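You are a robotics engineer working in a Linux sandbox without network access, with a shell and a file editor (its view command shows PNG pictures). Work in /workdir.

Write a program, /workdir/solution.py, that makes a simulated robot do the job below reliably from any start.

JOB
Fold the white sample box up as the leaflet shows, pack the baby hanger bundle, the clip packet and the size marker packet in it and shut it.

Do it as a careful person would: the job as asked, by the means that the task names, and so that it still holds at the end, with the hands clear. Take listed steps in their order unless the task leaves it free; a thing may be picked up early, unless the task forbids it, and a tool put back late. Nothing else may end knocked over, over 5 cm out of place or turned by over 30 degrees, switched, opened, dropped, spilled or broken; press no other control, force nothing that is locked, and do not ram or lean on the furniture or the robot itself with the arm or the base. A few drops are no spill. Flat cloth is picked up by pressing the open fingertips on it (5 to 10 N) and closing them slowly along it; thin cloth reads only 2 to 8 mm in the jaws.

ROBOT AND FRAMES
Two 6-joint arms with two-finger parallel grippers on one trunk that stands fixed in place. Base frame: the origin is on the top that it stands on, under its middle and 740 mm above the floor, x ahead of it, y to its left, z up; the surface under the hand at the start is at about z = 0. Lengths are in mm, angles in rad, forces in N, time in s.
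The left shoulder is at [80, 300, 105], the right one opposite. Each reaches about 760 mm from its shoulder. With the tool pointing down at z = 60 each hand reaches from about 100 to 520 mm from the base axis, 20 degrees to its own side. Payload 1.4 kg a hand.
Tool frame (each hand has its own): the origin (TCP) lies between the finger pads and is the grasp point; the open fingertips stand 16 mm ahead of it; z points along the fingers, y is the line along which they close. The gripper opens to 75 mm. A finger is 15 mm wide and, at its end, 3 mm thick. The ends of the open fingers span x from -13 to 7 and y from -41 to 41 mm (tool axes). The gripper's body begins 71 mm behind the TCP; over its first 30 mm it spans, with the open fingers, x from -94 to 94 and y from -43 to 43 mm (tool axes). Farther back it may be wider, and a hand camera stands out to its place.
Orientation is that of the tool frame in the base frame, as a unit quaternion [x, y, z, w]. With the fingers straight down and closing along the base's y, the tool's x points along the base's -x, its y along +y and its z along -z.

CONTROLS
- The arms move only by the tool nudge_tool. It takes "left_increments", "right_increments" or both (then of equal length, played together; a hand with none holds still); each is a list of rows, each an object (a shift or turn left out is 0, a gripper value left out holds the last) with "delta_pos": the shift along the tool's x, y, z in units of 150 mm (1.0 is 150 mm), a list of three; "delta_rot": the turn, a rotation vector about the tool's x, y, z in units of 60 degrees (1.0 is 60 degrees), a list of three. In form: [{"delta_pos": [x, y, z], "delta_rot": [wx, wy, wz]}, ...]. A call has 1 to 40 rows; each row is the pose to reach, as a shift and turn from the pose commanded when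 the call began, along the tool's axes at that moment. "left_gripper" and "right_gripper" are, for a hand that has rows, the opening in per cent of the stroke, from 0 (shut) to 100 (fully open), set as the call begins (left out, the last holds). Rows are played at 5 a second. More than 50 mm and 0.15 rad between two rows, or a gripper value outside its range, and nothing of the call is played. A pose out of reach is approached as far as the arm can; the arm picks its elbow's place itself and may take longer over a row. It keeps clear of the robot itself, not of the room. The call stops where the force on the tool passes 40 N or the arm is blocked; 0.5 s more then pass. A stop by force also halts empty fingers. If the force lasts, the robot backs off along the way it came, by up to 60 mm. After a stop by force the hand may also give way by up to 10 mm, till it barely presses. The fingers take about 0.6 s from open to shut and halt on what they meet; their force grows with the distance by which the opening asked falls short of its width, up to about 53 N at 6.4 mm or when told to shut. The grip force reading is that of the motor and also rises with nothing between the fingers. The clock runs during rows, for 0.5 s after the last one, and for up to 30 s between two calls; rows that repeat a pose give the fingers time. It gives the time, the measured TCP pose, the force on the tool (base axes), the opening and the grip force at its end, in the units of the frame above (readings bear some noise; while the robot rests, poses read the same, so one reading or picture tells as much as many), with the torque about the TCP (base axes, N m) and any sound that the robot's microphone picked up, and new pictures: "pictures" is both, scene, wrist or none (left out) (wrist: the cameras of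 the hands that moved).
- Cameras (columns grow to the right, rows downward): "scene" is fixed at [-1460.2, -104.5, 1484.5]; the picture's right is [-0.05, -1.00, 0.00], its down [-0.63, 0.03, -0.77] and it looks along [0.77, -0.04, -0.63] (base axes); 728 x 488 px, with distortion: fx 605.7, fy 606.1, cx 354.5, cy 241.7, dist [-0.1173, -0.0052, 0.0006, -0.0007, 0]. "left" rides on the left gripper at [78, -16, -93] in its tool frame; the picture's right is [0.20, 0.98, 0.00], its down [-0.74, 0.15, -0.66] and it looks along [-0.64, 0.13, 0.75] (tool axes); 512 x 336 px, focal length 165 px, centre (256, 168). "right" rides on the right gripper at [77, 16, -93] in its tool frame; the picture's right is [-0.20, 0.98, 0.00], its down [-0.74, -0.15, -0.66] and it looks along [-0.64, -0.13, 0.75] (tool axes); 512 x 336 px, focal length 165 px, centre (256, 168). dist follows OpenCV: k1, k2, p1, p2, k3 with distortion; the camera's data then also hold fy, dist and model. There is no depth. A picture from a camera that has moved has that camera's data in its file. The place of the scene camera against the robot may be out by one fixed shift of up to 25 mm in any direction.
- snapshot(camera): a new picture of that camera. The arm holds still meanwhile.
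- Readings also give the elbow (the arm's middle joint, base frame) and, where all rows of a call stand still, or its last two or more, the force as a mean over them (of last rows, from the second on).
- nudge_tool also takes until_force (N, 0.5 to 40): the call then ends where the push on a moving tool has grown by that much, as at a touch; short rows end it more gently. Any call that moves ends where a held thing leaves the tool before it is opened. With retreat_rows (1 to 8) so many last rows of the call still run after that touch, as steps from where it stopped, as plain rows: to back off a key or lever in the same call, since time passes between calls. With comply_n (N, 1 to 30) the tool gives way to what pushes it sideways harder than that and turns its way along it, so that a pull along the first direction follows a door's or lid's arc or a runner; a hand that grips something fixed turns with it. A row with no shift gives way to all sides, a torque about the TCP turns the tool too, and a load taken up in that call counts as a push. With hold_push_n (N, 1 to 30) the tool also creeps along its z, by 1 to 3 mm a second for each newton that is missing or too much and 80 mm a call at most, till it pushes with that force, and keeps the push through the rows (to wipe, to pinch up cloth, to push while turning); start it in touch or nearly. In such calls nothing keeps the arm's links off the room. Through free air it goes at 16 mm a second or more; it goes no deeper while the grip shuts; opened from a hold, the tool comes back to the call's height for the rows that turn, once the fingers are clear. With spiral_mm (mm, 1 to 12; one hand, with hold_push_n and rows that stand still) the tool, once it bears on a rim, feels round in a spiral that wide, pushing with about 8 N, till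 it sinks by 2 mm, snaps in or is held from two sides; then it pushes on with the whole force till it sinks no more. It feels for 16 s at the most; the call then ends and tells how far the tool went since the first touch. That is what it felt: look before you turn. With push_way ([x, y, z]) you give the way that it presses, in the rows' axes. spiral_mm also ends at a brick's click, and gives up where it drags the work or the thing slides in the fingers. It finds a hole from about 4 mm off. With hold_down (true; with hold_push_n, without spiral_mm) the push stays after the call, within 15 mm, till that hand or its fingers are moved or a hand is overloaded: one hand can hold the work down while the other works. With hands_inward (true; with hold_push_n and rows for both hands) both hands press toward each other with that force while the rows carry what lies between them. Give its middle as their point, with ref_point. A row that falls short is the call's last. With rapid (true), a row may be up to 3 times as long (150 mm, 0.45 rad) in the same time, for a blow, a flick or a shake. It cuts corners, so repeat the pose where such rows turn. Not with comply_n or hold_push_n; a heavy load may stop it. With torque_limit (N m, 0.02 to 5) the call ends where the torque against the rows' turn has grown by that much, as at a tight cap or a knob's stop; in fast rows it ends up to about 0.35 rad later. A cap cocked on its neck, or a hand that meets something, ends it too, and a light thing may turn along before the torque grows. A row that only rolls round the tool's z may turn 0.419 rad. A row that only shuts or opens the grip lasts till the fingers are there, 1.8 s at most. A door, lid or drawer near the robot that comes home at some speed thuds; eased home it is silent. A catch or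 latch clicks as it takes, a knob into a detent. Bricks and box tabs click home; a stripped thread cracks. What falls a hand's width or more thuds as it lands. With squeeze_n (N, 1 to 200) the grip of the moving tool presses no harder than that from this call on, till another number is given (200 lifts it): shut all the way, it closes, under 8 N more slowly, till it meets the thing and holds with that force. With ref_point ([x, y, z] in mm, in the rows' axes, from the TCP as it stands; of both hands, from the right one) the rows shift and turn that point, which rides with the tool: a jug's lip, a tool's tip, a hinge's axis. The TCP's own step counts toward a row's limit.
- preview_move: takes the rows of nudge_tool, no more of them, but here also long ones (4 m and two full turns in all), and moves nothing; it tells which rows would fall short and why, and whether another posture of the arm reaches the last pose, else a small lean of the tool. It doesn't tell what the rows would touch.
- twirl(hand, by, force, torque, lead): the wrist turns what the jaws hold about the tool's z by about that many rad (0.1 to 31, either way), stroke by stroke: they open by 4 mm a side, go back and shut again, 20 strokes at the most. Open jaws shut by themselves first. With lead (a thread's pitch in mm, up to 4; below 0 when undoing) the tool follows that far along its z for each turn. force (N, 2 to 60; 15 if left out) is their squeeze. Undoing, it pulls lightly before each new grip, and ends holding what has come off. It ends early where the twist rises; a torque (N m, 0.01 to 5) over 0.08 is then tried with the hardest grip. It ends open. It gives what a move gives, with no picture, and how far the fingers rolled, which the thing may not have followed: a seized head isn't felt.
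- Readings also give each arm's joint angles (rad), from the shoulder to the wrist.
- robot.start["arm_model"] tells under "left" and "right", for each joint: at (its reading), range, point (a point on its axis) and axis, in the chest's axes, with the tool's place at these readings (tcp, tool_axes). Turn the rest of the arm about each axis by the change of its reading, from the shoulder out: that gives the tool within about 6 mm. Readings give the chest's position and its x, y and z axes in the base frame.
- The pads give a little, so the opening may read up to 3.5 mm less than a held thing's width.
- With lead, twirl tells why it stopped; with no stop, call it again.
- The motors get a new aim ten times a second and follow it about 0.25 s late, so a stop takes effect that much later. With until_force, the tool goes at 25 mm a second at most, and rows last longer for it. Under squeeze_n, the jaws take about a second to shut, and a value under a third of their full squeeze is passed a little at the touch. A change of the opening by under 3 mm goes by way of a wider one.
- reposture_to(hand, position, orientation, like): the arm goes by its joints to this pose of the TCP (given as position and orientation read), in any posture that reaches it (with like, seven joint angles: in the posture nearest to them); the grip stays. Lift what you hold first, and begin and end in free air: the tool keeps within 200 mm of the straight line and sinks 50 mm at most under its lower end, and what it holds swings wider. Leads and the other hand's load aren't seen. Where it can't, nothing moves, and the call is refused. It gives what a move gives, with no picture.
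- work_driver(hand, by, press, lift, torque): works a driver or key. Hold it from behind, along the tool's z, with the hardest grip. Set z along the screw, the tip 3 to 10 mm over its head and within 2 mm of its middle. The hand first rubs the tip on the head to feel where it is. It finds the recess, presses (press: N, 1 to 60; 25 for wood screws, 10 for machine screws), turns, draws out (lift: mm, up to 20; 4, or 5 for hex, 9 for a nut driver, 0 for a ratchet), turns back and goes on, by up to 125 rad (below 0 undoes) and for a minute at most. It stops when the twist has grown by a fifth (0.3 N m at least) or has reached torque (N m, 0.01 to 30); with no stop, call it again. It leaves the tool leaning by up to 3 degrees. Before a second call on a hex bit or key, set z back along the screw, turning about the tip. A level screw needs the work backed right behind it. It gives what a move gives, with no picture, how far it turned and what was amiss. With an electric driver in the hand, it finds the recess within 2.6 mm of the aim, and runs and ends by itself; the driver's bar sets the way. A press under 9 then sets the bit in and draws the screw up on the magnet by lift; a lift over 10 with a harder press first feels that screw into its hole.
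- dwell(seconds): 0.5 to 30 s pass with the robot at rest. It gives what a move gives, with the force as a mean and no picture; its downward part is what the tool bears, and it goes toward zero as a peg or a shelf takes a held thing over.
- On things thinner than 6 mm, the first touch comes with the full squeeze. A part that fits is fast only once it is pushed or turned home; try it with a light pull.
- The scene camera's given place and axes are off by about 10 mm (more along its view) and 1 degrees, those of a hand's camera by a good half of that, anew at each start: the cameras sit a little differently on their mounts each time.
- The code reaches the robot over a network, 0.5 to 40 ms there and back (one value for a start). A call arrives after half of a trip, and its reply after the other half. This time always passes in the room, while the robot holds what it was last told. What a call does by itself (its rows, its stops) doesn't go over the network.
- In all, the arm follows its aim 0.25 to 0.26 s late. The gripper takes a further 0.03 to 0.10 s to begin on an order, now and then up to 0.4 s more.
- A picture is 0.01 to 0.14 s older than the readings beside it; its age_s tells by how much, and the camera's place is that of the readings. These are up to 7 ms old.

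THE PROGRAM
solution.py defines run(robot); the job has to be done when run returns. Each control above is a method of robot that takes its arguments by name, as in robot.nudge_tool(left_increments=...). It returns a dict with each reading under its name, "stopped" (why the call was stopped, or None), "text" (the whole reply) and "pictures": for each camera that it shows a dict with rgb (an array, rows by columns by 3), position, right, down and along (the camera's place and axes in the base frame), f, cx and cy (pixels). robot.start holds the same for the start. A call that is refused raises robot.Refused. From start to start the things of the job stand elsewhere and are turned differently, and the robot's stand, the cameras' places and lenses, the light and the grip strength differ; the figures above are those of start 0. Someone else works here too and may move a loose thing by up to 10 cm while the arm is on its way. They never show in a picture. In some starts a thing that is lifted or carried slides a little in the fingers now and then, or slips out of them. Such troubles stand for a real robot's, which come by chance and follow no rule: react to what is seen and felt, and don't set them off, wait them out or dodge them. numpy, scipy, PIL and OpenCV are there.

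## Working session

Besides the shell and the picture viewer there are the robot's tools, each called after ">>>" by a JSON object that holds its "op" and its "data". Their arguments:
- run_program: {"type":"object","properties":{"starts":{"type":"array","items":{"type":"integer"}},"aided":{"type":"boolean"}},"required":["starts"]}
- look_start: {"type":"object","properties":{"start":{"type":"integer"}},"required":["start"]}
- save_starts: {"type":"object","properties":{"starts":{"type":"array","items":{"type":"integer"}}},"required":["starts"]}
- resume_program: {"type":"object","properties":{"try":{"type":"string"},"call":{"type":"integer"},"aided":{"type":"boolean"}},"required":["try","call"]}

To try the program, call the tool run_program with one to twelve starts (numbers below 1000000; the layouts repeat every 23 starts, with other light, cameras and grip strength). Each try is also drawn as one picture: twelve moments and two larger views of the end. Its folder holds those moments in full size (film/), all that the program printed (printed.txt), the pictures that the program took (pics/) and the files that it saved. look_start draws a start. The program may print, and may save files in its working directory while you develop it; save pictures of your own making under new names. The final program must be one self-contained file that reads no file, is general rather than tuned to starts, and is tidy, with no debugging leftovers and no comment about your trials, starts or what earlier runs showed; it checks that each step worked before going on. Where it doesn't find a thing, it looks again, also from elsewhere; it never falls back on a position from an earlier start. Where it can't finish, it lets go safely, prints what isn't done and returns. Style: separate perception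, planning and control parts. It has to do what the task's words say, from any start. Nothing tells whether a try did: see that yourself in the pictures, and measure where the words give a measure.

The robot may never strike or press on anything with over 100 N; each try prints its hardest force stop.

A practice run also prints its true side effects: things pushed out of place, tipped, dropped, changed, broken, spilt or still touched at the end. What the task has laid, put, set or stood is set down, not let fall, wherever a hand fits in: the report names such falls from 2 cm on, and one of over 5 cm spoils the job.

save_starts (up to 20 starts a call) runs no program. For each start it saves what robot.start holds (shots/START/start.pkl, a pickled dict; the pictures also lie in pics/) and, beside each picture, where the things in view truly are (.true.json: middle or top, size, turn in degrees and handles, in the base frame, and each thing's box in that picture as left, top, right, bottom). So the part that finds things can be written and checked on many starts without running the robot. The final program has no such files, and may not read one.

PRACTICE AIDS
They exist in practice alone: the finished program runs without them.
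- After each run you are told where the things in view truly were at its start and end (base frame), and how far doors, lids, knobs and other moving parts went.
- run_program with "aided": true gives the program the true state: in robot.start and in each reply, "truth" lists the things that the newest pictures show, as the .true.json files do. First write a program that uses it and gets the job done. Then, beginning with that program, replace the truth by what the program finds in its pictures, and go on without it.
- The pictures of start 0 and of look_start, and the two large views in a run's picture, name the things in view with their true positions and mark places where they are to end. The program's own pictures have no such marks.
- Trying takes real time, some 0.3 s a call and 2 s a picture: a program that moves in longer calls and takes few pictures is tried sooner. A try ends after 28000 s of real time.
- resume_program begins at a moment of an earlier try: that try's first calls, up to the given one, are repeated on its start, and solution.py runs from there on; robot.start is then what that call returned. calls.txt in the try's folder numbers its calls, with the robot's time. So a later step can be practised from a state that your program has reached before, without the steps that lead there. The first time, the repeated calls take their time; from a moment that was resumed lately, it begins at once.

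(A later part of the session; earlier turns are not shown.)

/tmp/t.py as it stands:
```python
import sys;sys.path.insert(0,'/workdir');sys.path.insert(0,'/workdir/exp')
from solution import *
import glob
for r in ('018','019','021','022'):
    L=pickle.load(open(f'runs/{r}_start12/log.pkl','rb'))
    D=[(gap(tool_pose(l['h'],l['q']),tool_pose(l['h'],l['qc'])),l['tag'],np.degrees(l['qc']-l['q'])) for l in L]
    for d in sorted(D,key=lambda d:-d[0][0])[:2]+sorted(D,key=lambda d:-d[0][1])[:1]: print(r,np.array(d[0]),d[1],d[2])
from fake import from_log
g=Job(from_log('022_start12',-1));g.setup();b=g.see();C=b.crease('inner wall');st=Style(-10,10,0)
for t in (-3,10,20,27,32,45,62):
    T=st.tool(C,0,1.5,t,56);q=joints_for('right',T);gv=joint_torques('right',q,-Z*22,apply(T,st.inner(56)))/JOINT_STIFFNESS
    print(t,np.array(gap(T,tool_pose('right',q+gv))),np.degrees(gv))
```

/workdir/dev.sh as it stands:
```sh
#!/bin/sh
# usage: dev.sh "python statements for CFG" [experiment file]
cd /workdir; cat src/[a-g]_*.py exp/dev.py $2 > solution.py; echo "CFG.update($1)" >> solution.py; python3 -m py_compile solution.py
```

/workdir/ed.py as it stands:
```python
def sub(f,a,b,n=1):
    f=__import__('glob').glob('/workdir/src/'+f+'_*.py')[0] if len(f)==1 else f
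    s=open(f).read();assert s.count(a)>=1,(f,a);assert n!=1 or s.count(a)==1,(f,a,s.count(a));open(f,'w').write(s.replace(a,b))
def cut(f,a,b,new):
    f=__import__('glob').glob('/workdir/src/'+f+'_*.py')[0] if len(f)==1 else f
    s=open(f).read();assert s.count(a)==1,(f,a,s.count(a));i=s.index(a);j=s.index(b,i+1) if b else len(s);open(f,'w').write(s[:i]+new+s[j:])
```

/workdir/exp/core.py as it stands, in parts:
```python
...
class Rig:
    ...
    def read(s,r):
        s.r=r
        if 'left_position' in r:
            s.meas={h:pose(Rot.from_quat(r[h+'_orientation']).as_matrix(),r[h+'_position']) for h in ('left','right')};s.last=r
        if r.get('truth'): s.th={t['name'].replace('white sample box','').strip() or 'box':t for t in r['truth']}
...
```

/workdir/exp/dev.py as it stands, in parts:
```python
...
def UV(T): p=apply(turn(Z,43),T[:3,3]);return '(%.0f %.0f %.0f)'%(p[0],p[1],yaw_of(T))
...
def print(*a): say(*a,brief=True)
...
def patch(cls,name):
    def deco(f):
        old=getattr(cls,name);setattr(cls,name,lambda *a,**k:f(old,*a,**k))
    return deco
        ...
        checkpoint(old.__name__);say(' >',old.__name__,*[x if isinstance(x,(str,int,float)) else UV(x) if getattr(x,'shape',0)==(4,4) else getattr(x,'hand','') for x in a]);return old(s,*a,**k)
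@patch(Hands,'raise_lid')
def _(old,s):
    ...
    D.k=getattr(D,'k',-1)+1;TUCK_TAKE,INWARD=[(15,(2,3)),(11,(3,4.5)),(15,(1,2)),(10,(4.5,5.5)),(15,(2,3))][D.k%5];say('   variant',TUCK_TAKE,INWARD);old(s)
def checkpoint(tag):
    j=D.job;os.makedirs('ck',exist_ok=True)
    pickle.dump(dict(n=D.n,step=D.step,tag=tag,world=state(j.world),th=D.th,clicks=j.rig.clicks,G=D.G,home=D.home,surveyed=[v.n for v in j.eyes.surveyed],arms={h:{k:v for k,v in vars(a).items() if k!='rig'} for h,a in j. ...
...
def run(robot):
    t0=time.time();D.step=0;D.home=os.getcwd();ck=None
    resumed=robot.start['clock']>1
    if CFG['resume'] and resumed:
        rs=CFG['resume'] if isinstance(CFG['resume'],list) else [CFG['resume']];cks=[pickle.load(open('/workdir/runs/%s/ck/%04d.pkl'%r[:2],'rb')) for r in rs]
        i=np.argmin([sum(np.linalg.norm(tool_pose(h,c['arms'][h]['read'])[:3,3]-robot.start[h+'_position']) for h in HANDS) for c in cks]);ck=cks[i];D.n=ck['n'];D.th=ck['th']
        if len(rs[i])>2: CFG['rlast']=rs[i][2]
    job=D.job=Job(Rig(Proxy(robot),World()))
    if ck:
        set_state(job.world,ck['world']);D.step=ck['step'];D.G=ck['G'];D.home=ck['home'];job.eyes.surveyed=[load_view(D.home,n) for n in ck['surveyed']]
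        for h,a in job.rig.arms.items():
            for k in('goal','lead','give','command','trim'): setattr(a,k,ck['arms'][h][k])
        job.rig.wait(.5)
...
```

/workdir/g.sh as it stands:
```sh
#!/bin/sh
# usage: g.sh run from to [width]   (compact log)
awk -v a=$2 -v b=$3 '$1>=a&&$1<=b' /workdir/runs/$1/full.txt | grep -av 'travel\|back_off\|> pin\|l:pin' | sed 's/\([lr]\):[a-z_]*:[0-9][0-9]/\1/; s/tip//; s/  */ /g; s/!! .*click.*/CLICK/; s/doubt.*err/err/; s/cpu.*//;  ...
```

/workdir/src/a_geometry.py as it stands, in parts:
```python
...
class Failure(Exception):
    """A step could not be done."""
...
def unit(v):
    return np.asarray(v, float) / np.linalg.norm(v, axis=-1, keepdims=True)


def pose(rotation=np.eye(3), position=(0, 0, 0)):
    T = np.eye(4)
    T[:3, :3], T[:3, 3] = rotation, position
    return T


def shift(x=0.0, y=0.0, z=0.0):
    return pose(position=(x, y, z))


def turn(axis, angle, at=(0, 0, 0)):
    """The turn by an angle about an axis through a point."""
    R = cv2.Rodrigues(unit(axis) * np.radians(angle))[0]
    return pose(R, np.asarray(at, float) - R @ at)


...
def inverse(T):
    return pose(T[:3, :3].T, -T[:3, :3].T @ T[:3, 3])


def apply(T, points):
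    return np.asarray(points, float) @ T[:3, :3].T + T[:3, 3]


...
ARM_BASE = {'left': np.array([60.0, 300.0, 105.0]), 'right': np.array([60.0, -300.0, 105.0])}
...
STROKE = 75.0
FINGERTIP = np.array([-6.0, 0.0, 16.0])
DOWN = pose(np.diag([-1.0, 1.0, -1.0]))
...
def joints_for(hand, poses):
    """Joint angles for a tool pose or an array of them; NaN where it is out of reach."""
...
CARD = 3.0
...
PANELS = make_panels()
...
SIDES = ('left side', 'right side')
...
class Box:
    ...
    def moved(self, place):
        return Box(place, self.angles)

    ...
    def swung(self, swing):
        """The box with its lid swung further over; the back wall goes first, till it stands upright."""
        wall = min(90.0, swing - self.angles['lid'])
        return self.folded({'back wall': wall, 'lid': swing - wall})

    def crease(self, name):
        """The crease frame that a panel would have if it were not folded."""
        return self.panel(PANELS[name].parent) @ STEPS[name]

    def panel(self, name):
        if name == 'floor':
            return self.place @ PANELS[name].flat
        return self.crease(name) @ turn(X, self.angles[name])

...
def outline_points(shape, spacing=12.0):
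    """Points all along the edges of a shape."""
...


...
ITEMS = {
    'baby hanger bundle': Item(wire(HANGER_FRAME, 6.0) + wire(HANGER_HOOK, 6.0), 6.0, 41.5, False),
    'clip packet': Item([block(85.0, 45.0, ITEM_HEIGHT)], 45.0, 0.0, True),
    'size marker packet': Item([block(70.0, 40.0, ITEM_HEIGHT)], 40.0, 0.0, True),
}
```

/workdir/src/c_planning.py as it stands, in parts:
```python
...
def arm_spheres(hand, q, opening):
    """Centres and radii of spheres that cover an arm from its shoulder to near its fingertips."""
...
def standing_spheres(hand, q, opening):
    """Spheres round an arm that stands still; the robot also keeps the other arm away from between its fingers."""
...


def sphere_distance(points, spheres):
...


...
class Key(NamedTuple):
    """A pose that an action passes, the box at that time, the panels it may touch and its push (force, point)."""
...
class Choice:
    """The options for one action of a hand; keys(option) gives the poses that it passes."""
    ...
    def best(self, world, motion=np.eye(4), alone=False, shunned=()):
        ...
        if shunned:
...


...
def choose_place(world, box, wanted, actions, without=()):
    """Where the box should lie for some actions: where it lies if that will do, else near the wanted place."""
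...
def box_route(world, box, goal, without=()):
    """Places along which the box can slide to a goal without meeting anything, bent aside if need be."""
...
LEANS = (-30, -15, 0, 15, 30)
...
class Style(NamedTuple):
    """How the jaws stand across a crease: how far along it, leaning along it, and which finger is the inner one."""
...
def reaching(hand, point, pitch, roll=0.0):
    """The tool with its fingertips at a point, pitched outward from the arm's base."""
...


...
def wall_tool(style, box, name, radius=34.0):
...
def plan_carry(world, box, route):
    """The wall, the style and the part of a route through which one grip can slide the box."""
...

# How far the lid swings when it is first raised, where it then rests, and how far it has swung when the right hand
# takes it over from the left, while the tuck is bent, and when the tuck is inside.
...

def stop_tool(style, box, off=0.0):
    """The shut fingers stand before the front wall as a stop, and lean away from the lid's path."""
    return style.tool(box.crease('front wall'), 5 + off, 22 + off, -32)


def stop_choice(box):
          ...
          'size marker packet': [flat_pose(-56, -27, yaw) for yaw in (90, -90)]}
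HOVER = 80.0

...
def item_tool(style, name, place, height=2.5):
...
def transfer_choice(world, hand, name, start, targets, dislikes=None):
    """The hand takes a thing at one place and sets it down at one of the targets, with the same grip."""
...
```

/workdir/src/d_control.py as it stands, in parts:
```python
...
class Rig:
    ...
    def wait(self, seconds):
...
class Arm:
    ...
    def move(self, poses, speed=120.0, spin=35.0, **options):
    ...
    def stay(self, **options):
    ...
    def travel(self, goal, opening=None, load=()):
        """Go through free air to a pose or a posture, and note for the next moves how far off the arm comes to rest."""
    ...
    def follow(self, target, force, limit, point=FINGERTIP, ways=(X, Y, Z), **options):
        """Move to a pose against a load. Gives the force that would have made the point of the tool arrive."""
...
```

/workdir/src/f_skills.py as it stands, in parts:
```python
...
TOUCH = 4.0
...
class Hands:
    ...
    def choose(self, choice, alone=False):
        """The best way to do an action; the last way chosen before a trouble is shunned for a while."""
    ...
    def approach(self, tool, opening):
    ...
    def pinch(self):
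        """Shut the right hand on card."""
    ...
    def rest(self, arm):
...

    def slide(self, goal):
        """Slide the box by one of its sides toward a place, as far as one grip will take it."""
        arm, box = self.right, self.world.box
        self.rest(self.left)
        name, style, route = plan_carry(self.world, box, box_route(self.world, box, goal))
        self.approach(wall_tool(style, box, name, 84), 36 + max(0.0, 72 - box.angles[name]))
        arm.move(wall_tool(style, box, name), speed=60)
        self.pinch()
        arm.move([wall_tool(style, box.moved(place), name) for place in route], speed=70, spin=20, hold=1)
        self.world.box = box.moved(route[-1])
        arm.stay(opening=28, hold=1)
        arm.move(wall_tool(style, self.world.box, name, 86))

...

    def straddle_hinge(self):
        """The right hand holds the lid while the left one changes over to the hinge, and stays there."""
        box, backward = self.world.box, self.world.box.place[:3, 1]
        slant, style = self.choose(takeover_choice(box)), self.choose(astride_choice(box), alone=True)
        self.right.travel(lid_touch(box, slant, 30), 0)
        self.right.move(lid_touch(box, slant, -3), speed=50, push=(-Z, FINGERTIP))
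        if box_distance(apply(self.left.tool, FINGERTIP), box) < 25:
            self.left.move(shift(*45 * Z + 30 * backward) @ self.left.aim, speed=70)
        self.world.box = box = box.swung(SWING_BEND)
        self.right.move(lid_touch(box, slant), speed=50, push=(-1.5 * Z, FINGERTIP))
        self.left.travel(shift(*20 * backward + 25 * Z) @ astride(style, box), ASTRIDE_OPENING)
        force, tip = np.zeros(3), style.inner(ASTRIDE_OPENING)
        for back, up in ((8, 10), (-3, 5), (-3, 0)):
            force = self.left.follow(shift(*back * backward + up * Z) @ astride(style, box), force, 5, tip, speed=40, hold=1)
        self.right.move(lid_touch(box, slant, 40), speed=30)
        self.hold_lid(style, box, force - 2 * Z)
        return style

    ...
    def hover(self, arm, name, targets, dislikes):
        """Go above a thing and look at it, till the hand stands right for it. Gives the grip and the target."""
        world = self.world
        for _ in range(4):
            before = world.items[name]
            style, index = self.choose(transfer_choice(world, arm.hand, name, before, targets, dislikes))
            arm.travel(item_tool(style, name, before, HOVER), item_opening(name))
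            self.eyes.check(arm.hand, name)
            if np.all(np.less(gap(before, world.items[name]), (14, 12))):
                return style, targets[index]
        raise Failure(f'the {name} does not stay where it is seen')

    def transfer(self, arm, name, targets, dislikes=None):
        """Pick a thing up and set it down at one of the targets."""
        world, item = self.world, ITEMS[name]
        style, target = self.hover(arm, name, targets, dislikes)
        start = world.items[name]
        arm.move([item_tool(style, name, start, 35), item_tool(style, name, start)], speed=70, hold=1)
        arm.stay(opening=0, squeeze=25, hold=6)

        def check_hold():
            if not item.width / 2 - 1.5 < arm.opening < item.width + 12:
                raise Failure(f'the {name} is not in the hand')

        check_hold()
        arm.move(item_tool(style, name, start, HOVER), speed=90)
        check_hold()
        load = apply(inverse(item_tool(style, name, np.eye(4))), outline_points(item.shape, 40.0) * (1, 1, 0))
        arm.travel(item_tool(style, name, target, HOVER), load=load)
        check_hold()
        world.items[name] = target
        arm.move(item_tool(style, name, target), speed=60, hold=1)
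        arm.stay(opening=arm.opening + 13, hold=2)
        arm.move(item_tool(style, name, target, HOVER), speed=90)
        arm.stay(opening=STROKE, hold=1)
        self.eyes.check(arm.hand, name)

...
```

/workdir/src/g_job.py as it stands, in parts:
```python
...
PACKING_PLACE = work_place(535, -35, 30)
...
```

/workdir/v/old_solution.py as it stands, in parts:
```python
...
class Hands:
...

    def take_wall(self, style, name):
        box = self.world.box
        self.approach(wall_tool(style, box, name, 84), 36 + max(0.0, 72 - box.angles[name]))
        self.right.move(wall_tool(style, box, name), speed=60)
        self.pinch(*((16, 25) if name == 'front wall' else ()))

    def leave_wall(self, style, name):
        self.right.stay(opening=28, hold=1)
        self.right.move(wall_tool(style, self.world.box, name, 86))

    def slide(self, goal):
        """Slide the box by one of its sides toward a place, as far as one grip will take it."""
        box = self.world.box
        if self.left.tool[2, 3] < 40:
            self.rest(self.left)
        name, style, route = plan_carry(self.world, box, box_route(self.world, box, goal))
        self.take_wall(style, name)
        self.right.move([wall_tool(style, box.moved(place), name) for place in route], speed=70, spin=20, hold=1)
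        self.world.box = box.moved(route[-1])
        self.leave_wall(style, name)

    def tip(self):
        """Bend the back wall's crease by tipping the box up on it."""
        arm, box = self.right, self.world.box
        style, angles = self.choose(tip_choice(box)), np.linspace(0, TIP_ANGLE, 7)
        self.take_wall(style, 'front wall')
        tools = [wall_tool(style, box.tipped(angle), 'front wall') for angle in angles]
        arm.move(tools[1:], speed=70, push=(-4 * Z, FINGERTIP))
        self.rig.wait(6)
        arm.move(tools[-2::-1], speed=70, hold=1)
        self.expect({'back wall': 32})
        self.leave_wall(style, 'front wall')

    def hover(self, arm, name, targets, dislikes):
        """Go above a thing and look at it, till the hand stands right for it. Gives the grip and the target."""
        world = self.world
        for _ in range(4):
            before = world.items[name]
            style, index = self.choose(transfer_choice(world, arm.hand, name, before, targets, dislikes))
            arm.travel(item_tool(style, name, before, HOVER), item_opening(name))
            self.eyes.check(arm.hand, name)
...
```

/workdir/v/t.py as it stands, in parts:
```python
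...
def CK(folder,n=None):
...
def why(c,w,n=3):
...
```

```bash
cd /workdir && cat ed.py && cat > v/e.py <<'E'
import sys;sys.path.insert(0,'/workdir')
from ed import *
import re
p='/workdir/src/c_planning.py';s=open(p).read()
a=s.index('# How far the lid swings when it is first raised');b=s.index('def stop_tool(')
s=s[:a]+'''# How far the lid has swung when the left fingers first bear it, when it is first raised and when it then rests; when
# the right hand takes it over, before and after the tuck is bent, and when the tuck is inside.
SWING_UNDER, SWING_RAISED, SWING_REST = 8.0, 84.0, 30.0
SWING_OVER, SWING_BEND, SWING_BENT, SWING_IN = 140.0, 151.0, 155.0, 168.0
TUCK_BENT, TIPPED, HOLD_DOWN = 110.0, 15.0, 14.0


class LidWay(NamedTuple):
    """The shut left fingers on the back of the lid, pointing forward over the box and downward."""
    along: float
    yaw: float
    roll: float
    pitches: tuple

    def tool(self, box, swing, off=0.0):
        """With off, the fingertips are drawn back that far from under the lid."""
        box, pitch = box.swung(swing), np.interp(swing, (SWING_REST, SWING_OVER), self.pitches)
        x, y, z = apply(box.panel('lid'), (self.along, PANELS['lid'].length - 28 + off, -CARD / 2 - 0.3 * off))
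        return (pose(box.place[:3, :3], (x, y, max(z, 27.0))) @ turn(Z, self.yaw) @ turn(X, pitch - 90)
                @ turn(Z, self.roll - 90) @ DOWN @ shift(*-FINGERTIP))


def swing_under(box):
    """The swing at which the left fingers pass safely under the lid's edge."""
    return max(box.swing - 14, SWING_UNDER)


def lid_choice(box, last):
    ways = itertools.product((30, 45, 60, 75), (15, 0, -15), (-100, -80, 80, 100), ((15, 10), (15, 25), (25, 25), (30, 35)))
    first, lid = swing_under(box), ('lid', 'tuck')
    return Choice('left', [LidWay(*each) for each in ways], lambda way: [
        Key(way.tool(box, first, 70), 0, box, lid),
        *[Key(way.tool(box, swing), 0, box.swung(swing), lid) for swing in np.linspace(first, last, 5)]],
        lambda way: 0.01 * abs(way.yaw) + 0.003 * abs(way.along - 45) + 0.01 * abs(way.pitches[1] - 30))


def tipped(box):
    """The box tipped forward about its front edge, which lifts the lid off the table."""
    edge = box.crease('front wall')
    return box.moved(edge @ turn(X, -TIPPED) @ inverse(edge) @ box.place)


def hold_choice(box):
    """The right hand grips a side, to tip the box and then to keep it down; its wrist stays far from the lid."""
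    def keys(option):
        name, style = option
        return [Key(wall_tool(style, box, name, 84), 36, box, SIDES),
                Key(wall_tool(style, tipped(box), name), 3, tipped(box), SIDES),
                Key(wall_tool(style, box, name), 28, box.swung(SWING_RAISED), SIDES, (-HOLD_DOWN * Z, FINGERTIP))]

    def dislike(option):
        tool = inverse(box.place) @ wall_tool(option[1], box, option[0])
        return 0.8 + 0.006 * apply(tool, -150 * Z)[1] - 0.008 * tool[1, 3] + 0.001 * tool[0, 3]

    grips = [Style(*each) for each in itertools.product((-28, 0, 28), LEANS, (0, 1))]
    return Choice('right', itertools.product(SIDES, grips), keys, dislike)


def raising_choices(box):
    return [hold_choice(box), lid_choice(box, SWING_RAISED)]


'''+s[b:]
open(p,'w').write(s)
p='/workdir/src/f_skills.py';s=open(p).read()
a=s.index('    def slide(self, goal)');b=s.index('    def straddle_hinge(')
s=s[:a]+'''    def take_wall(self, style, name):
        box = self.world.box
        self.approach(wall_tool(style, box, name, 84), 36 + max(0.0, 72 - box.angles[name]))
        self.right.move(wall_tool(style, box, name), speed=60)
        self.pinch()

    def leave_wall(self, style, name):
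        self.right.stay(opening=28, hold=1)
        self.right.move(wall_tool(style, self.world.box, name, 86))

    def slide(self, goal):
        """Slide the box by one of its sides toward a place, as far as one grip will take it."""
        box = self.world.box
        self.rest(self.left)
        name, style, route = plan_carry(self.world, box, box_route(self.world, box, goal))
        self.take_wall(style, name)
        self.right.move([wall_tool(style, box.moved(place), name) for place in route], speed=70, spin=20, hold=1)
        self.world.box = box.moved(route[-1])
        self.leave_wall(style, name)

    def swing_lid(self, way, last):
        """The left fingers go under the lid and push it over."""
        box, force = self.world.box, np.zeros(3)
        first = swing_under(box)
        for swing in [*np.linspace(first, last, int((last - first) / 12) + 2), last]:
            self.world.box = box.swung(max(swing, box.swing))
            normal = self.world.box.panel('lid')[:3, 2]
            force = self.left.follow(way.tool(box, swing), normal * (force @ normal), 6, ways=(normal,), speed=90, hold=1)

    def raise_lid(self):
        """Fold the back wall up by the lid, and let it spring back. The right hand first tips the box, so that the
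        left one gets under the lid, and then holds it down."""
        box = self.world.box
        self.rest(self.left)
        name, style = self.choose(hold_choice(box), alone=True)
        self.take_wall(style, name)
        way = self.choose(lid_choice(box, SWING_RAISED))
        self.left.travel(way.tool(box, swing_under(box), 70), 0)
        self.right.move(wall_tool(style, tipped(box), name), speed=30, spin=12, hold=2)
        self.left.move(way.tool(box, swing_under(box)), speed=60, hold=1)
        self.right.move(wall_tool(style, box, name), speed=30, spin=12, push=(-TOUCH * Z, FINGERTIP), hold=1)
        self.right.stay(push=(-HOLD_DOWN * Z, FINGERTIP))
        self.swing_lid(way, SWING_RAISED)
        self.rig.wait(6)
        self.world.box = box = box.swung(SWING_REST)
        self.left.move([way.tool(box, swing) for swing in np.linspace(SWING_RAISED, swing_under(box), 6)[1:]], speed=90)
        self.left.move(way.tool(box, swing_under(box), 75), speed=70)
        self.right.stay()
        self.leave_wall(style, name)

    def push_lid(self):
        """The left hand swings the lid over while the right one keeps the box from sliding, and stays on it."""
        box = self.world.box
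        style, way = self.choose(stop_choice(box)), self.choose(lid_choice(box, SWING_OVER), alone=True)
        self.approach(stop_tool(style, box, 35), 0)
        self.right.move(stop_tool(style, box), speed=50)
        self.left.travel(way.tool(box, swing_under(box), 70), 0)
        self.swing_lid(way, SWING_OVER - 6)
        self.right.move(stop_tool(style, box, 35), speed=50)
        self.world.box = box.swung(SWING_OVER)

'''+s[b:]
open(p,'w').write(s)
p='/workdir/exp/dev.py';s=open(p).read()
a=s.index("@patch(Hands,'raise_lid')");b=s.index('def checkpoint(')
open(p,'w').write(s[:a]+s[b:])
E
python3 v/e.py && ./dev.sh "last=12" && sed -n "$(grep -n '^class Box' src/a_geometry.py | cut -d: -f1),+75p" src/a_geometry.py; python3 -c "
import pickle;l=pickle.load(open('runs/070_start2/log.pkl','rb'));print(type(l),len(l));x=l[946];print(type(x));print({k:(str(v)[:60]) for k,v in x.items()} if isinstance(x,dict) else [str(v)[:300] for v in x])"
```

```text
def sub(f,a,b,n=1):
    f=__import__('glob').glob('/workdir/src/'+f+'_*.py')[0] if len(f)==1 else f
    s=open(f).read();assert s.count(a)>=1,(f,a);assert n!=1 or s.count(a)==1,(f,a,s.count(a));open(f,'w').write(s.replace(a,b))
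def cut(f,a,b,new):
    f=__import__('glob').glob('/workdir/src/'+f+'_*.py')[0] if len(f)==1 else f
    s=open(f).read();assert s.count(a)==1,(f,a,s.count(a));i=s.index(a);j=s.index(b,i+1) if b else len(s);open(f,'w').write(s[:i]+new+s[j:])
class Box:
    """Where the box lies and how far each crease is folded."""

    def __init__(self, place, angles=None):
        self.place = place
        self.angles = {name: 0.0 for name in CREASES} | dict(angles or {})

    def folded(self, angles):
        return Box(self.place, self.angles | angles)

    def moved(self, place):
        return Box(place, self.angles)

    @property
    def swing(self):
        """How far the lid has turned in all, from lying flat behind the box (0) to shut (180)."""
        return self.angles['back wall'] + self.angles['lid']

    @property
    def locked(self):
        """Whether the inner wall is rolled over, so that it holds the front wall, its ears and the sides."""
        return self.angles['front wall'] > 78 and sum(self.angles[name] for name in FRONT) > 250

    def swung(self, swing):
        """The box with its lid swung further over; the back wall goes first, till it stands upright."""
        wall = min(90.0, swing - self.angles['lid'])
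        return self.folded({'back wall': wall, 'lid': swing - wall})

    def crease(self, name):
        """The crease frame that a panel would have if it were not folded."""
        return self.panel(PANELS[name].parent) @ STEPS[name]

    def panel(self, name):
        if name == 'floor':
            return self.place @ PANELS[name].flat
        return self.crease(name) @ turn(X, self.angles[name])

    def frames(self):
        """The frames of all panels, in the order of PANELS."""
        frames = {'floor': self.panel('floor')}
        for name in CREASES:
            frames[name] = frames[PANELS[name].parent] @ STEPS[name] @ turn(X, self.angles[name])
        return np.array([frames[name] for name in PANELS])

    def shape(self):
        return list(zip(self.moved(np.eye(4)).frames(), PANELS.values()))


# ======================================================================================
# Geometry: the leaflet and the things to pack
# ======================================================================================
# A shape is a list of slabs, each with its frame.

LEAFLET_WIDTH, LEAFLET_DEPTH, LEAFLET_HEIGHT, LEAFLET_LEAN = 420.0, 193.0, 265.0, 21.0
ITEM_HEIGHT = 17.0


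def block(length, width, height, frame=np.eye(4)):
    return frame @ shift(z=height / 2), Slab(symmetric([(length / 2, -width / 2), (length / 2, width / 2)]), height)


def wire(points, width):
    """The shape of a bent wire that lies on the table."""
    points = np.array(points, float)
    return [block(np.linalg.norm(b - a) + width / 2, width, ITEM_HEIGHT,
                  flat_pose(*(a + b) / 2, np.degrees(np.arctan2(*(b - a)[::-1]))))
            for a, b in zip(points, points[1:])]


def placed_shape(place, shape):
    return [(place @ frame, slab) for frame, slab in shape]


def outline_points(shape, spacing=12.0):
    """Points all along the edges of a shape."""
    return np.vstack([apply(frame, np.linspace(start, start + side, int(np.linalg.norm(side) / spacing) + 2))
<class 'list'> 164Traceback (most recent call last):
  File "<string>", line 2, in <module>
    import pickle;l=pickle.load(open('runs/070_start2/log.pkl','rb'));print(type(l),len(l));x=l[946];print(type(x));print({k:(str(v)[:60]) for k,v in x.items()} if isinstance(x,dict) else [str(v)[:300] for v in x])
                                                                                              ~^^^^^
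IndexError: list index out of range
```

```bash
cd /workdir && cat v/h.py - > v/t.py <<'E'
def pair(tl,ol,tr,orr):
    a,ra=arm_spheres('left',joints_for('left',tl),ol);b=standing_spheres('right',joints_for('right',tr),orr)
    return round((sphere_distance(a,b)-ra).min())
for s,n in ((2,929),(3,985),(19,907),(16,837),(1,831),(4,853),(11,920),(20,844)):
    w,ck=CK(f'070_start{s}',n);box=w.box
    # old failing geometry
    b=box.swung(84);pt=apply(b.panel('tuck'),(40,15,-1.5));old=pose(b.place[:3,:3],pt)@turn(X,np.interp(84,(30,140),(45,0))-90)@turn(Z,-190)@DOWN@shift(*-(FINGERTIP-32*Y))
    print(s,'old',pair(old,64,reaching('right',apply(box.place,(-40,-20,3)),0,60),0),end=' ')
    P=choose_place(w,box,PACKING_PLACE,raising_choices);box=box.moved(P);w.box=box
    c,(name,st)=hold_choice(box).best(w,alone=True);tr=wall_tool(st,box,name)
    w.bodies['right']=standing_spheres('right',joints_for('right',tr),3)
    c2,way=lid_choice(box,84).best(w)
    print(UV(P),round(c,1),name,tuple(st),apply(inverse(box.place)@tr,np.array([FINGERTIP,-150*Z])).round().tolist(),round(c2,1),tuple(way),'pair',pair(way.tool(box,84),0,tr,3),'edge',apply(tipped(box).panel('lid'),(0,173,0))[2].round())
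E
OPENBLAS_NUM_THREADS=1 python3 v/t.py; grep -a -A3 "> raise_lid" runs/070_start{3,19,2}/full.txt | grep -a choice | cut -c1-130 | awk 'NR<3||NR>10&&NR<15'
```

```text
2 old 43 (539 -37 29) 8.0 left side (-28, 0, 1) [[-112.0, -28.0, 35.0], [-113.0, -22.0, 201.0]] 0.3 (75, 15, -80, (30, 35)) pair 123 edge 118.0
3 old 44 (540 -36 28) 8.0 left side (-28, 0, 1) [[-112.0, -28.0, 35.0], [-113.0, -22.0, 201.0]] 0.2 (30, 0, -80, (30, 35)) pair 111 edge 109.0
runs/070_start3/full.txt-985    choice 0.0 ((-40, -20), 0, 60)
runs/070_start3/full.txt-985    choice 0.5 LidWay(along=40, yaw=0, roll=-100, pitches=(45, 0), opening=64.0)
runs/070_start19/full.txt-907    choice 0.0 ((-40, -20), 0, 60)
runs/070_start19/full.txt-907    choice 1.4 LidWay(along=60, yaw=-15, roll=-100, pitches=(40, -10), opening=64.0)
runs/070_start2/full.txt-875    choice 0.0 ((-40, -20), 0, 60)
runs/070_start2/full.txt-875    choice 0.5 LidWay(along=40, yaw=0, roll=-100, pitches=(45, 0), opening=64.0)Traceback (most recent call last):
  File "/workdir/v/t.py", line 29, in <module>
    print(s,'old',pair(old,64,reaching('right',apply(box.place,(-40,-20,3)),0,60),0),end=' ')
                  ~~~~^^^^^^^^^^^^^^^^^^^^^^^^^^^^^^^^^^^^^^^^^^^^^^^^^^^^^^^^^^^^^^
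  File "/workdir/v/t.py", line 24, in pair
    return round((sphere_distance(a,b)-ra).min())
ValueError: cannot convert float NaN to integer
```

```bash
cd /workdir && n=$(grep -a "== 8" runs/070_start5/full.txt | awk '{print $1}'); ./g.sh 070_start5 $n 590 170 | head -70; grep -a "marker" runs/070_start5/full.txt | head -12 | cut -c1-150
```

```text
562 == 8 fold the wings t1031
562 > rest left
562 > drag right size marker packet
565 check size marker packet (800 56 72) err(-1.2 -0.0 -1.1)
565 choice 1.9 ((array([ 654. , -514.9, 8. ]), array([-129. , -15.8, 0. ])), 32, -95)
567 r77 [165 -276 11] e[3 -3 3]2d F[0 -2 5] g0.0 
568 r78 [66 -205 9] e[10 -6 1]2d F[5 -6 6] g0.0 
569 r80 [59 -201 59] e[2 -2 -4]1d F[1 0 -2] g0.0 
572 check size marker packet (701 -37 61) err(-0.5 0.1 0.1)
572 > rest left
572 > drag right size marker packet
575 check size marker packet (701 -35 61) err(-2.7 0.7 0.1)
575 choice 1003.9 ((array([ 517.2, -519.4, 8. ]), array([-113.9, 62.7, 0. ])), 20, 60)
575 trying again, as the right hand cannot reach where it is needed
577 > rest left
577 > drag right size marker packet
580 check size marker packet (701 -36 61) err(-2.3 -0.2 0.1)
580 choice 1003.9 ((array([ 516.2, -519.4, 8. ]), array([-113.9, 62.7, 0. ])), 20, 60)
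580 trying again, as the right hand cannot reach where it is needed
582 > rest left
582 > drag right size marker packet
585 check size marker packet (701 -36 61) err(-2.3 -0.2 0.1)
585 choice 1003.9 ((array([ 516.2, -519.4, 8. ]), array([-113.9, 62.7, 0. ])), 20, 60)
585 trying again, as the right hand cannot reach where it is needed
587 > rest left
587 > drag right size marker packet
590 check size marker packet (702 -36 61) err(-1.4 0.4 0.1)
590 choice 1003.9 ((array([ 516.3, -520.4, 8. ]), array([-113.9, 62.7, 0. ])), 20, 60)
590 trying again, as the right hand cannot reach where it is needed
74    spot size marker packet True (801 60 74) err(-4.7 1.8 0.9)
562  > drag right size marker packet
565    check size marker packet (800 56 72) err(-1.2 -0.0 -1.1)
572    check size marker packet (701 -37 61) err(-0.5 0.1 0.1)
572  > drag right size marker packet
575    check size marker packet (701 -35 61) err(-2.7 0.7 0.1)
577  > drag right size marker packet
580    check size marker packet (701 -36 61) err(-2.3 -0.2 0.1)
582  > drag right size marker packet
585    check size marker packet (701 -36 61) err(-2.3 -0.2 0.1)
587  > drag right size marker packet
590    check size marker packet (702 -36 61) err(-1.4 0.4 0.1)
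```

```bash
cd /workdir && sed -n "$(grep -n '^def packed_places' src/c_planning.py | cut -d: -f1),\$p" src/c_planning.py; cat v/h.py - > v/t.py <<'E'
w,ck=CK('070_start2',929);box=w.box;print({k:round(v) for k,v in box.angles.items()})
c=hold_choice(box);why(c,w,5)
c.options=c.options[30:];c.tools=c.tools[30:];c.pushes=c.pushes[30:];c.dislikes=c.dislikes[30:];why(c,w,3)
for n in (562,577):
    w,ck=CK('070_start5',n);name='size marker packet';print(UV(w.box.place),UV(w.items[name]),(inverse(w.box.place)@w.items[name])[:2,3].round(),UV(w.leaflet))
    c=transfer_choice(w,'right',name,w.items[name],[w.items[name]]);why(c,w,3)
E
OPENBLAS_NUM_THREADS=1 python3 v/t.py 2>&1 | cut -c1-200
```

```text
def packed_places(box, name):
    return [box.place @ shift(z=CARD) @ place for place in PACKED[name]]


def item_tool(style, name, place, height=2.5):
    return style.tool(place @ shift(y=ITEMS[name].grip_y), 0, height)


def item_opening(name):
    return min(STROKE, ITEMS[name].width + 28)


def transfer_choice(world, hand, name, start, targets, dislikes=None):
    """The hand takes a thing at one place and sets it down at one of the targets, with the same grip."""
    dislikes = np.zeros(len(targets)) if dislikes is None else dislikes
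    grips = [Style(0, lean, flip) for lean in (-38, -25, -12, 0, 12, 25) for flip in (0, 1)]
    grips = [style._replace(lean=-style.lean) if style.flip else style for style in grips]
    width = ITEMS[name].width
    return Choice(hand, itertools.product(grips, range(len(targets))), lambda option: [
        Key(item_tool(option[0], name, place, height), opening, world.box)
        for place, opening in ((start, item_opening(name)), (targets[option[1]], width + 10))
        for height in (HOVER, 2.5)], lambda option: option[0].dislike() + dislikes[option[1]])


def packing_cost(world, name, start, box):
    """How hard it is for the right hand to bring a thing from a place into a box."""
    world = copy.copy(world)
    world.box = box
    return transfer_choice(world, 'right', name, start, packed_places(box, name)).best(world, alone=True)[0]


def parking_places(world, sights, name, boxes, centre, packing_box):
    """For each turn of a thing the best spots, and their costs: on bare table, clear of the other things and of the
    given boxes, each with its margin, and such that it can be packed from there."""
    cells = np.moveaxis(np.mgrid[-36:37, -36:37, 0:1], 0, -1).reshape(73, 73, 3)
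    points = (centre[:3, 3] + 10 * cells + Z).reshape(-1, 3)
    room = np.min([world.ground_room(points[:, None], [name]) - 25, leaflet_distance(points, world.leaflet) - 50]
                  + [sphere_distance(points, base_spheres(hand)) - 80 for hand in HANDS]
                  + [box_distance(points, box) - margin for box, margin in boxes], 0)
    tight, unseen = np.maximum(0, 15 - room) / 5, 1 - table_share(sights, points[:, None] - Z)
    middles, spots = np.flatnonzero(np.abs(cells).max(-1) <= 25), []
    for yaw in range(0, 360, 30):
        outline = apply(turn(Z, yaw), outline_points(ITEMS[name].shape))
        under = middles[:, None] + np.unique(np.round(outline / 10).astype(int) @ (73, 1, 0))
        grips, base = (points[middles] + apply(turn(Z, yaw), ITEMS[name].grip_y * Y))[:, :2], ARM_BASE['right'][:2]
        costs = (np.linalg.norm(points[middles] - centre[:3, 3], axis=1) / 100 + tight[under].max(1) + 4 * unseen[under].mean(1)
                 + np.maximum(0, np.linalg.norm(grips - base, axis=1) - 440) ** 2 / 300
                 + np.maximum(0, 150 - segment_distance(np.zeros(2), base, grips)) / 15)
        for _ in range(2):
            place = flat_pose(*points[middles[costs.argmin()], :2], yaw)
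            spots.append((place, costs.min() + min(packing_cost(world, name, place, packing_box), 2 * POOR) / 3))
            costs[np.linalg.norm(points[middles] - place[:3, 3], axis=1) < 35] = np.inf
    places, costs = zip(*spots)
    return places, np.array(costs) - min(costs)


def drag_choice(world, hand, name):
    """The shut fingers draw a thing nearer that is too far to be gripped: by its far edge, or else by its top."""
    start, points, item = world.items[name], world.item_points(name), ITEMS[name]
    inward, half = unit((ARM_BASE[hand] - start[:3, 3]) * (1, 1, 0)), np.abs(outline_points(item.shape)).max(0)
    holds = [(apply(start, (0, item.grip_y, ITEM_HEIGHT)), inward)]
    holds += [(apply(start, side * (half + 12) + 8 * Z), -start[:3, :3] @ side) for side in (X, -X, Y, -Y)
              if item.solid and inward @ start[:3, :3] @ side < -0.5]
    drags = [(point, length * apply(turn(Z, angle), way)) for point, way in holds
             for length in (50, 90, 130, 170) for angle in (0, 25, -25)]

    def dislike(option):
        (point, way), pitch, roll = option
        swept = points + np.linspace(0.3, 1, 5)[:, None, None] * way
        room = min(world.ground_room(swept, [name]).min(), box_distance(swept, world.box).min())
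        left = np.linalg.norm((start[:3, 3] + way - ARM_BASE[hand])[:2])
        return (1000 * (room < 10) + max(0.0, 50 - room) / 15 + max(0.0, left - 470) / 25 + 0.01 * (pitch + abs(roll) / 2)
                + 4 * (point[2] == ITEM_HEIGHT) * (1 + (pitch > 40 and roll != 0)))

    return Choice(hand, itertools.product(drags, (20, 32, 44, 52, 60), (0, 60, -60, 95, -95)), lambda option: [
        Key(reaching(hand, option[0][0] + step, *option[1:]), 0, world.box) for step in (45 * Z, 0 * Z, option[0][1])], dislike)
{'front wall': 90, 'wall top': 90, 'inner wall': 90, 'back wall': 2, 'lid': 0, 'tuck': 69, 'left side': 90, 'left lid wing': 87, 'left front ear': 90, 'left back ear': 84, 'right side': 90, 'right lid
('left side', Style(along=-28, lean=0, flip=1)) cost [0.  0.2 7.1] margin [17.  9. 28.]
    q [-44.  28.  87.  79.   5.  17.] clear [58, 23, -12] own [105. 100. 112.]
('right side', Style(along=-28, lean=-15, flip=0)) cost [0.  0.  7.8] margin [19. 11. 30.]
    q [-8. 35. 68. 77. -0. 53.] clear [67, 35, -15] own [190. 168. 200.]
('left side', Style(along=28, lean=15, flip=1)) cost [0.  0.  8.2] margin [29. 23. 41.]
    q [-38.   3. 112.  65.   0.  24.] clear [67, 39, -16] own [79. 90. 67.]
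('right side', Style(along=0, lean=-15, flip=0)) cost [0.  0.1 7.9] margin [18. 10. 29.]
    q [-11.  40.  62.  78.  -0.  50.] clear [83, 32, -15] own [189. 164. 209.]
('right side', Style(along=28, lean=-15, flip=0)) cost [0.  0.3 7.9] margin [17.  8. 28.]
    q [-14.  45.  55.  80.  -0.  47.] clear [68, 27, -15] own [184. 157. 209.]
('right side', Style(along=-28, lean=-15, flip=0)) cost [0.  0.  7.8] margin [19. 11. 30.]
    q [-8. 35. 68. 77. -0. 53.] clear [67, 35, -15] own [190. 168. 200.]
('right side', Style(along=0, lean=-15, flip=0)) cost [0.  0.1 7.9] margin [18. 10. 29.]
    q [-11.  40.  62.  78.  -0.  50.] clear [83, 32, -15] own [189. 164. 209.]
('right side', Style(along=28, lean=-15, flip=0)) cost [0.  0.3 7.9] margin [17.  8. 28.]
    q [-14.  45.  55.  80.  -0.  47.] clear [68, 27, -15] own [184. 157. 209.]
(544 -69 43) (801 60 74) [ 148. -247.] (519 227 -45)
(Style(along=0, lean=0, flip=0), 0) cost [1000. 1000. 1000. 1000.] margin [-90. -90. -90. -90.]
    q [-16.  nan  nan  nan   0. -90.] clear [] own [nan nan nan nan]
(Style(along=0, lean=0, flip=1), 0) cost [1000. 1000. 1000. 1000.] margin [-90. -90. -90. -90.]
    q [-23.  nan  nan  nan   0.  83.] clear [] own [nan nan nan nan]
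(Style(along=0, lean=-12, flip=0), 0) cost [1000. 1000. 1000. 1000.] margin [-90. -90. -90. -90.]
    q [-20.  nan  nan  nan  12. -94.] clear [] own [nan nan nan nan]
(544 -69 43) (701 -35 61) [  46. -155.] (519 227 -45)
(Style(along=0, lean=0, flip=1), 0) cost [1000.    0. 1000.    0.] margin [-6. 15. -6. 15.]
    q [-30.  54.  32.  94.   0.  89.] clear [51, 12, 56, 20] own [134. 183. 134. 183.]
(Style(along=0, lean=0, flip=0), 0) cost [1000.    0. 1000.    0.] margin [-9. 14. -9. 14.]
    q [-21.  58.  25.  97.   0. -82.] clear [49, -1, 52, 6] own [130. 185. 130. 185.]
(Style(along=0, lean=-12, flip=1), 0) cost [1000.    0. 1000.    0.] margin [-4. 16. -4. 16.]
    q [-35.  54.  34.  92.  12.  84.] clear [53, 16, 58, 23] own [141. 190. 141. 190.]
```

```bash
cd /workdir && grep -n "item_tool" src/*.py exp/*.py | grep -v "^src/f_\|^src/c_" | cut -c1-150; cat > v/e.py <<'E'
import sys;sys.path.insert(0,'/workdir')
from ed import *
cut('c','def item_tool(','def item_opening','''def item_tool(hand, style, name, place, height=0.0):
    """The tool at a height above its grip on a thing. Far out it rises only if it is also pitched outward."""
    tool = style.tool(place @ shift(y=ITEMS[name].grip_y), 0, 2.5 + height)
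    tip = apply(tool, FINGERTIP)
    outward = (tip - ARM_BASE[hand]) * (1, 1, 0)
    pitch = np.clip((np.linalg.norm(outward) - 420) / 5, 0, 15) * height / HOVER
    return shift(*tip) @ turn(np.cross(unit(outward), Z), pitch) @ shift(*-tip) @ tool


''')
sub('c','Key(item_tool(option[0], name, place, height)','Key(item_tool(hand, option[0], name, place, height)')
sub('c','for height in (HOVER, 2.5)]','for height in (HOVER, 0)]')
sub('c','HOVER = 80.0','HOVER = 78.0')
sub('c','max(0.0, left - 470) / 25','max(0.0, left - 460) / 25')
sub('c','for length in (50, 90, 130, 170) for angle in (0, 25, -25)','for length in (30, 55, 90, 130, 170) for angle in (0, 25, -25)')
sub('c','itertools.product((-28, 0, 28), LEANS, (0, 1))]\n    return Choice(\'right\', itertools.product(SIDES, grips)','itertools.product((-56, -42, -20, 20, 42, 56), LEANS, (0, 1))]\n    return Choice(\'right\', itertools.product(SIDES, grips)')
sub('f','item_tool(style, name, before, HOVER)','item_tool(arm.hand, style, name, before, HOVER)')
cut('f','        start = world.items[name]\n        arm.move([item_tool','        arm.stay(opening=STROKE, hold=1)\n        self.eyes.check','''        start, tool = world.items[name], functools.partial(item_tool, arm.hand, style, name)
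        arm.move([tool(start, 32), tool(start)], speed=70, hold=1)
        arm.stay(opening=0, squeeze=25, hold=6)

        def check_hold():
            if not item.width / 2 - 1.5 < arm.opening < item.width + 12:
                raise Failure(f'the {name} is not in the hand')

        check_hold()
        arm.move(tool(start, HOVER), speed=90)
        check_hold()
        load = apply(inverse(tool(np.eye(4))), outline_points(item.shape, 40.0) * (1, 1, 0))
        arm.travel(tool(target, HOVER), load=load)
        check_hold()
        world.items[name] = target
        arm.move(tool(target), speed=60, hold=1)
        arm.stay(opening=arm.opening + 13, hold=2)
        arm.move(tool(target, HOVER), speed=90)
''')
E
python3 v/e.py; head -20 src/a_geometry.py | grep import; grep -n "^def turn" -A6 src/a_geometry.py
```

```text
import contextlib
import copy
import itertools
import re
from typing import NamedTuple
import cv2
import numpy as np
from scipy.linalg import block_diag
from scipy.sparse import csr_matrix
from scipy.sparse.csgraph import dijkstra
from scipy.spatial import KDTree
from scipy.spatial.distance import cdist
from scipy.spatial.transform import Rotation
58:def turn(axis, angle, at=(0, 0, 0)):
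59-    """The turn by an angle about an axis through a point."""
60-    R = cv2.Rodrigues(unit(axis) * np.radians(angle))[0]
61-    return pose(R, np.asarray(at, float) - R @ at)
62-
63-
64-def flat_pose(x, y, yaw):
```

```bash
cd /workdir && cat > v/e.py <<'E'
import sys;sys.path.insert(0,'/workdir')
from ed import *
sub('a','import itertools','import functools\nimport itertools')
sub('c','shift(*tip) @ turn(np.cross(unit(outward), Z), pitch) @ shift(*-tip) @ tool','turn(np.cross(outward, Z), pitch, tip) @ tool')
E
python3 v/e.py; ./dev.sh "last=12"; cat v/h.py - > v/t.py <<'E'
def pair(tl,ol,tr,orr):
    a,ra=arm_spheres('left',joints_for('left',tl),ol);b=standing_spheres('right',joints_for('right',tr),orr)
    return round((sphere_distance(a,b)-ra).min())
for s,n in ((2,929),(3,985),(19,907),(1,831),(4,853),(11,920)):
    w,ck=CK(f'070_start{s}',n);box=w.box
    P=choose_place(w,box,PACKING_PLACE,raising_choices);box=box.moved(P);w.box=box
    c,(name,st)=hold_choice(box).best(w,alone=True);tr=wall_tool(st,box,name)
    if s==2: why(hold_choice(box),w,5)
    w.bodies['right']=standing_spheres('right',joints_for('right',tr),3)
    c2,way=lid_choice(box,84).best(w)
    print(s,UV(P),round(c,1),name,tuple(st),apply(inverse(box.place)@tr,np.array([FINGERTIP,-150*Z])).round().tolist(),round(c2,1),tuple(way),'pair',pair(way.tool(box,84),0,tr,3))
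w,ck=CK('070_start5',577);name='size marker packet'
c=transfer_choice(w,'right',name,w.items[name],[w.items[name]]);why(c,w,1)
E
OPENBLAS_NUM_THREADS=1 python3 v/t.py 2>&1 | cut -c1-200
```

```text
('left side', Style(along=-42, lean=0, flip=1)) cost [0.  0.4 6. ] margin [17.  8. 28.]
    q [-44.  31.  83.  80.   5.  16.] clear [53, 11, -6] own [110. 102. 118.]
('right side', Style(along=56, lean=-15, flip=0)) cost [0.  1.1 5.5] margin [15.  4. 26.]
    q [-16.  52.  44.  84.  -0.  45.] clear [58, 11, -4] own [178. 146. 205.]
('left side', Style(along=-20, lean=0, flip=1)) cost [0.  0.2 7.1] margin [17.  9. 29.]
    q [-43.  26.  89.  79.   5.  17.] clear [62, 26, -12] own [103.  99. 108.]
('left side', Style(along=-56, lean=15, flip=1)) cost [0.  0.2 7.1] margin [32. 24. 43.]
    q [-43.  20.  96.  64.   0.  18.] clear [58, 11, -12] own [123. 127. 119.]
('left side', Style(along=-42, lean=15, flip=1)) cost [0. 0. 8.] margin [32. 24. 43.]
    q [-42.  17.  99.  64.   0.  19.] clear [62, 22, -15] own [115. 121. 110.]
2 (539 -37 29) 7.2 left side (-42, 0, 1) [[-112.0, -42.0, 35.0], [-113.0, -36.0, 201.0]] 0.3 (75, 15, -80, (30, 35)) pair 123
3 (540 -36 28) 7.0 left side (-42, 0, 1) [[-112.0, -42.0, 35.0], [-113.0, -36.0, 201.0]] 0.2 (30, 0, -80, (30, 35)) pair 110
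19 (604 -48 30) 8.5 left side (20, 15, 1) [[-112.0, 20.0, 35.0], [-113.0, 69.0, 194.0]] 0.0 (45, 0, 100, (25, 25)) pair 98
1 (541 -33 36) 7.9 left side (-42, 0, 1) [[-112.0, -42.0, 35.0], [-113.0, -36.0, 201.0]] 0.5 (45, 15, 80, (30, 35)) pair 54
4 (538 -35 36) 7.6 left side (-42, 0, 1) [[-112.0, -42.0, 35.0], [-113.0, -36.0, 201.0]] 1.0 (60, 15, 80, (30, 35)) pair 68
11 (535 -35 23) 7.1 left side (-42, 0, 1) [[-112.0, -42.0, 35.0], [-113.0, -36.0, 201.0]] 0.2 (60, 0, 80, (30, 35)) pair 144
(Style(along=0, lean=-12, flip=1), 0) cost [0.  0.1 0.  0. ] margin [20. 16. 20. 16.]
    q [-35.  52.  57.  72.  12.  84.] clear [44, 16, 50, 23] own [200. 190. 200. 190.]
```

```bash
cd /workdir && n=$(grep -a "== 7" runs/070_start8/full.txt | awk '{print $1}'); ./g.sh 070_start8 $n 684 150 | grep -av "> rest\|> lift" | awk 'NR<=62'
```

```text
562 read [562] agree 0.92/222 err(-1.2 -1.0 0.3) wt82+7 iw97-7 
562 == 7 fold the back ears in t958
564 read [564] agree 0.92/222 err(-1.2 -1.0 0.2) wt82+7 iw97-7 
567 read [564, 567] agree 0.95/402 err(0.7 -0.7 0.3) wt82+7 iw97-7 
567 > slide (517 -5 50)
568 l08 [80 239 8] e[0 -3 5]1d F[3 1 4] g0.0 
569 l10 [78 239 45] e[-2 -4 7]1d F[5 5 -2] g0.0 
574 r35 [-110 1 36] e[1 2 1]1d F[0 0 2] g35.5 
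575 r86 [-111 -2 35] e[1 0 0]1d F[-1 -1 4] g2.3 (516 -67 49)
576 r37 [-110 -1 36] e[-1 0 0]1d F[-2 5 -1] g2.0 (517 -9 50) ls=90
577 r39 [-109 -1 36] e[-1 0 0]1d F[-1 3 0] g28.3 
578 r40 [-109 -4 86] e[0 -3 -2]1d F[-1 0 -2] g28.3 
580 read [580] agree 0.80/80 err(3.1 -0.6 1.1) wt82+7 iw97-7 lbe-13-5 
583 read [580, 583] agree 0.87/253 err(2.1 -0.1 1.2) wt82+7 iw97-7 
583 choice 0.2 ((85, 310), 0)
586 > bend_ear right back ear
586 choice 13.6 EarWay(76, 0, askew=12, end=150.0)
590 r42 [121 139 31] e[-1 3 1]1d F[1 1 3] g51.9 
591 r43 [112 138 29] e[4 2 0]1d F[6 -1 1] g2.1 (519 0 52) t1 rs=89 rbe=-2
592 r86 [112 138 29] e[4 2 0]1d F[6 -1 0] g1.9 
593 !! right hand out of reach, approached as far as the arm can: row 4 (row 4: the arm would meet the other arm; short by 6.0 mm and 0.105 rad)
594 !! right hand out of reach, approached as far as the arm can: row 1 (row 1: the arm would meet the other arm; short by 11.0 mm and 0.0 rad)
594 r45 [101 137 29] e[0 0 0]0d F[-1 1 2] g1.9 (519 0 52) rbe=12
594 trying again, as a move fell short
598 read [598] agree 0.72/102 err(1.7 1.2 0.8) wt82+8 iw97-8 lbe-13-4 
601 read [598, 601] agree 0.84/272 err(-0.6 0.8 0.3) wt82+8 iw97-8 lbe-13-4 
601 choice 0.2 ((85, 310), 0)
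602 > bend_ear right back ear
602 choice 24.2 EarWay(76, 0, askew=0, end=150.0)
606 r42 [105 136 30] e[-3 1 0]1d F[0 0 2] g39.8 
607 r43 [110 135 30] e[-1 0 0]0d F[1 0 4] g2.1 (518 -2 52) rbe=3
608 r86 [110 135 30] e[0 0 0]0d F[1 -1 4] g1.8 
609 !! right hand out of reach, approached as far as the arm can: row 3 (row 3: the arm would meet the other arm; short by 6.0 mm and 0.122 rad)
610 !! right hand out of reach, approached as far as the arm can: row 1 (row 1: the arm would meet the other arm; short by 10.0 mm and 0.0 rad)
610 r45 [103 133 30] e[0 0 0]0d F[-1 0 2] g2.2 rbe=11
610 trying again, as a move fell short
614 read [614] agree 0.76/98 err(2.4 0.3 0.7) wt82+8 iw97-8 lbe-13-3 
617 read [614, 617] agree 0.80/262 err(0.6 0.7 0.3) wt82+8 iw97-8 
617 choice 0.2 ((85, 310), 0)
618 > bend_ear right back ear
618 choice 25.5 EarWay(76, 0, askew=0, end=150.0)
622 r42 [109 136 30] e[-2 1 0]0d F[-1 -1 2] g39.8 
623 r43 [112 136 29] e[-1 1 -1]1d F[-1 0 2] g2.0 (518 -3 52)
624 r86 [112 136 29] e[-1 1 -1]1d F[0 1 2] g2.0 
625 !! right hand out of reach, approached as far as the arm can: row 4 (row 4: the arm would meet the other arm; short by 8.0 mm and 0.14 rad)
626 !! right hand out of reach, approached as far as the arm can: row 1 (row 1: the arm would meet the other arm; short by 8.0 mm and 0.0 rad)
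626 r45 [102 135 30] e[0 0 0]0d F[0 0 1] g2.0 (519 -2 52) rbe=13
626 trying again, as a move fell short
630 read [630] agree 0.81/104 err(2.3 1.2 0.4) wt82+8 iw98-8 lbe-12-4 rbe2+3 
633 read [630, 633] agree 0.83/231 err(-0.2 1.6 -0.1) wt82+8 iw98-8 lbe-12-5 
633 choice 0.2 ((85, 310), 0)
634 > bend_ear right back ear
634 choice 26.6 EarWay(76, 0, askew=0, end=150.0)
638 r42 [109 136 31] e[-1 0 1]0d F[0 0 2] g39.9 
639 r43 [112 135 31] e[1 0 0]0d F[-1 1 3] g2.1 rbe=1
640 r86 [112 135 30] e[1 0 0]1d F[0 0 2] g2.1 
641 !! right hand out of reach, approached as far as the arm can: row 3 (row 3: the arm would meet the other arm; short by 5.0 mm and 0.087 rad)
642 !! right hand out of reach, approached as far as the arm can: row 1 (row 1: the arm would meet the other arm; short by 12.0 mm and 0.0 rad)
643 r45 [104 133 31] e[0 0 0]0d F[-1 0 1] g2.1 rbe=11
643 trying again, as a move fell short
647 read [647] agree 0.73/109 err(2.1 0.3 0.5) wt82+8 iw98-8 lbe-12-3 rbe2+3 
650 read [647, 650] agree 0.82/258 err(0.2 1.3 -0.1) wt82+8 iw98-8 lbe-12-4 
```

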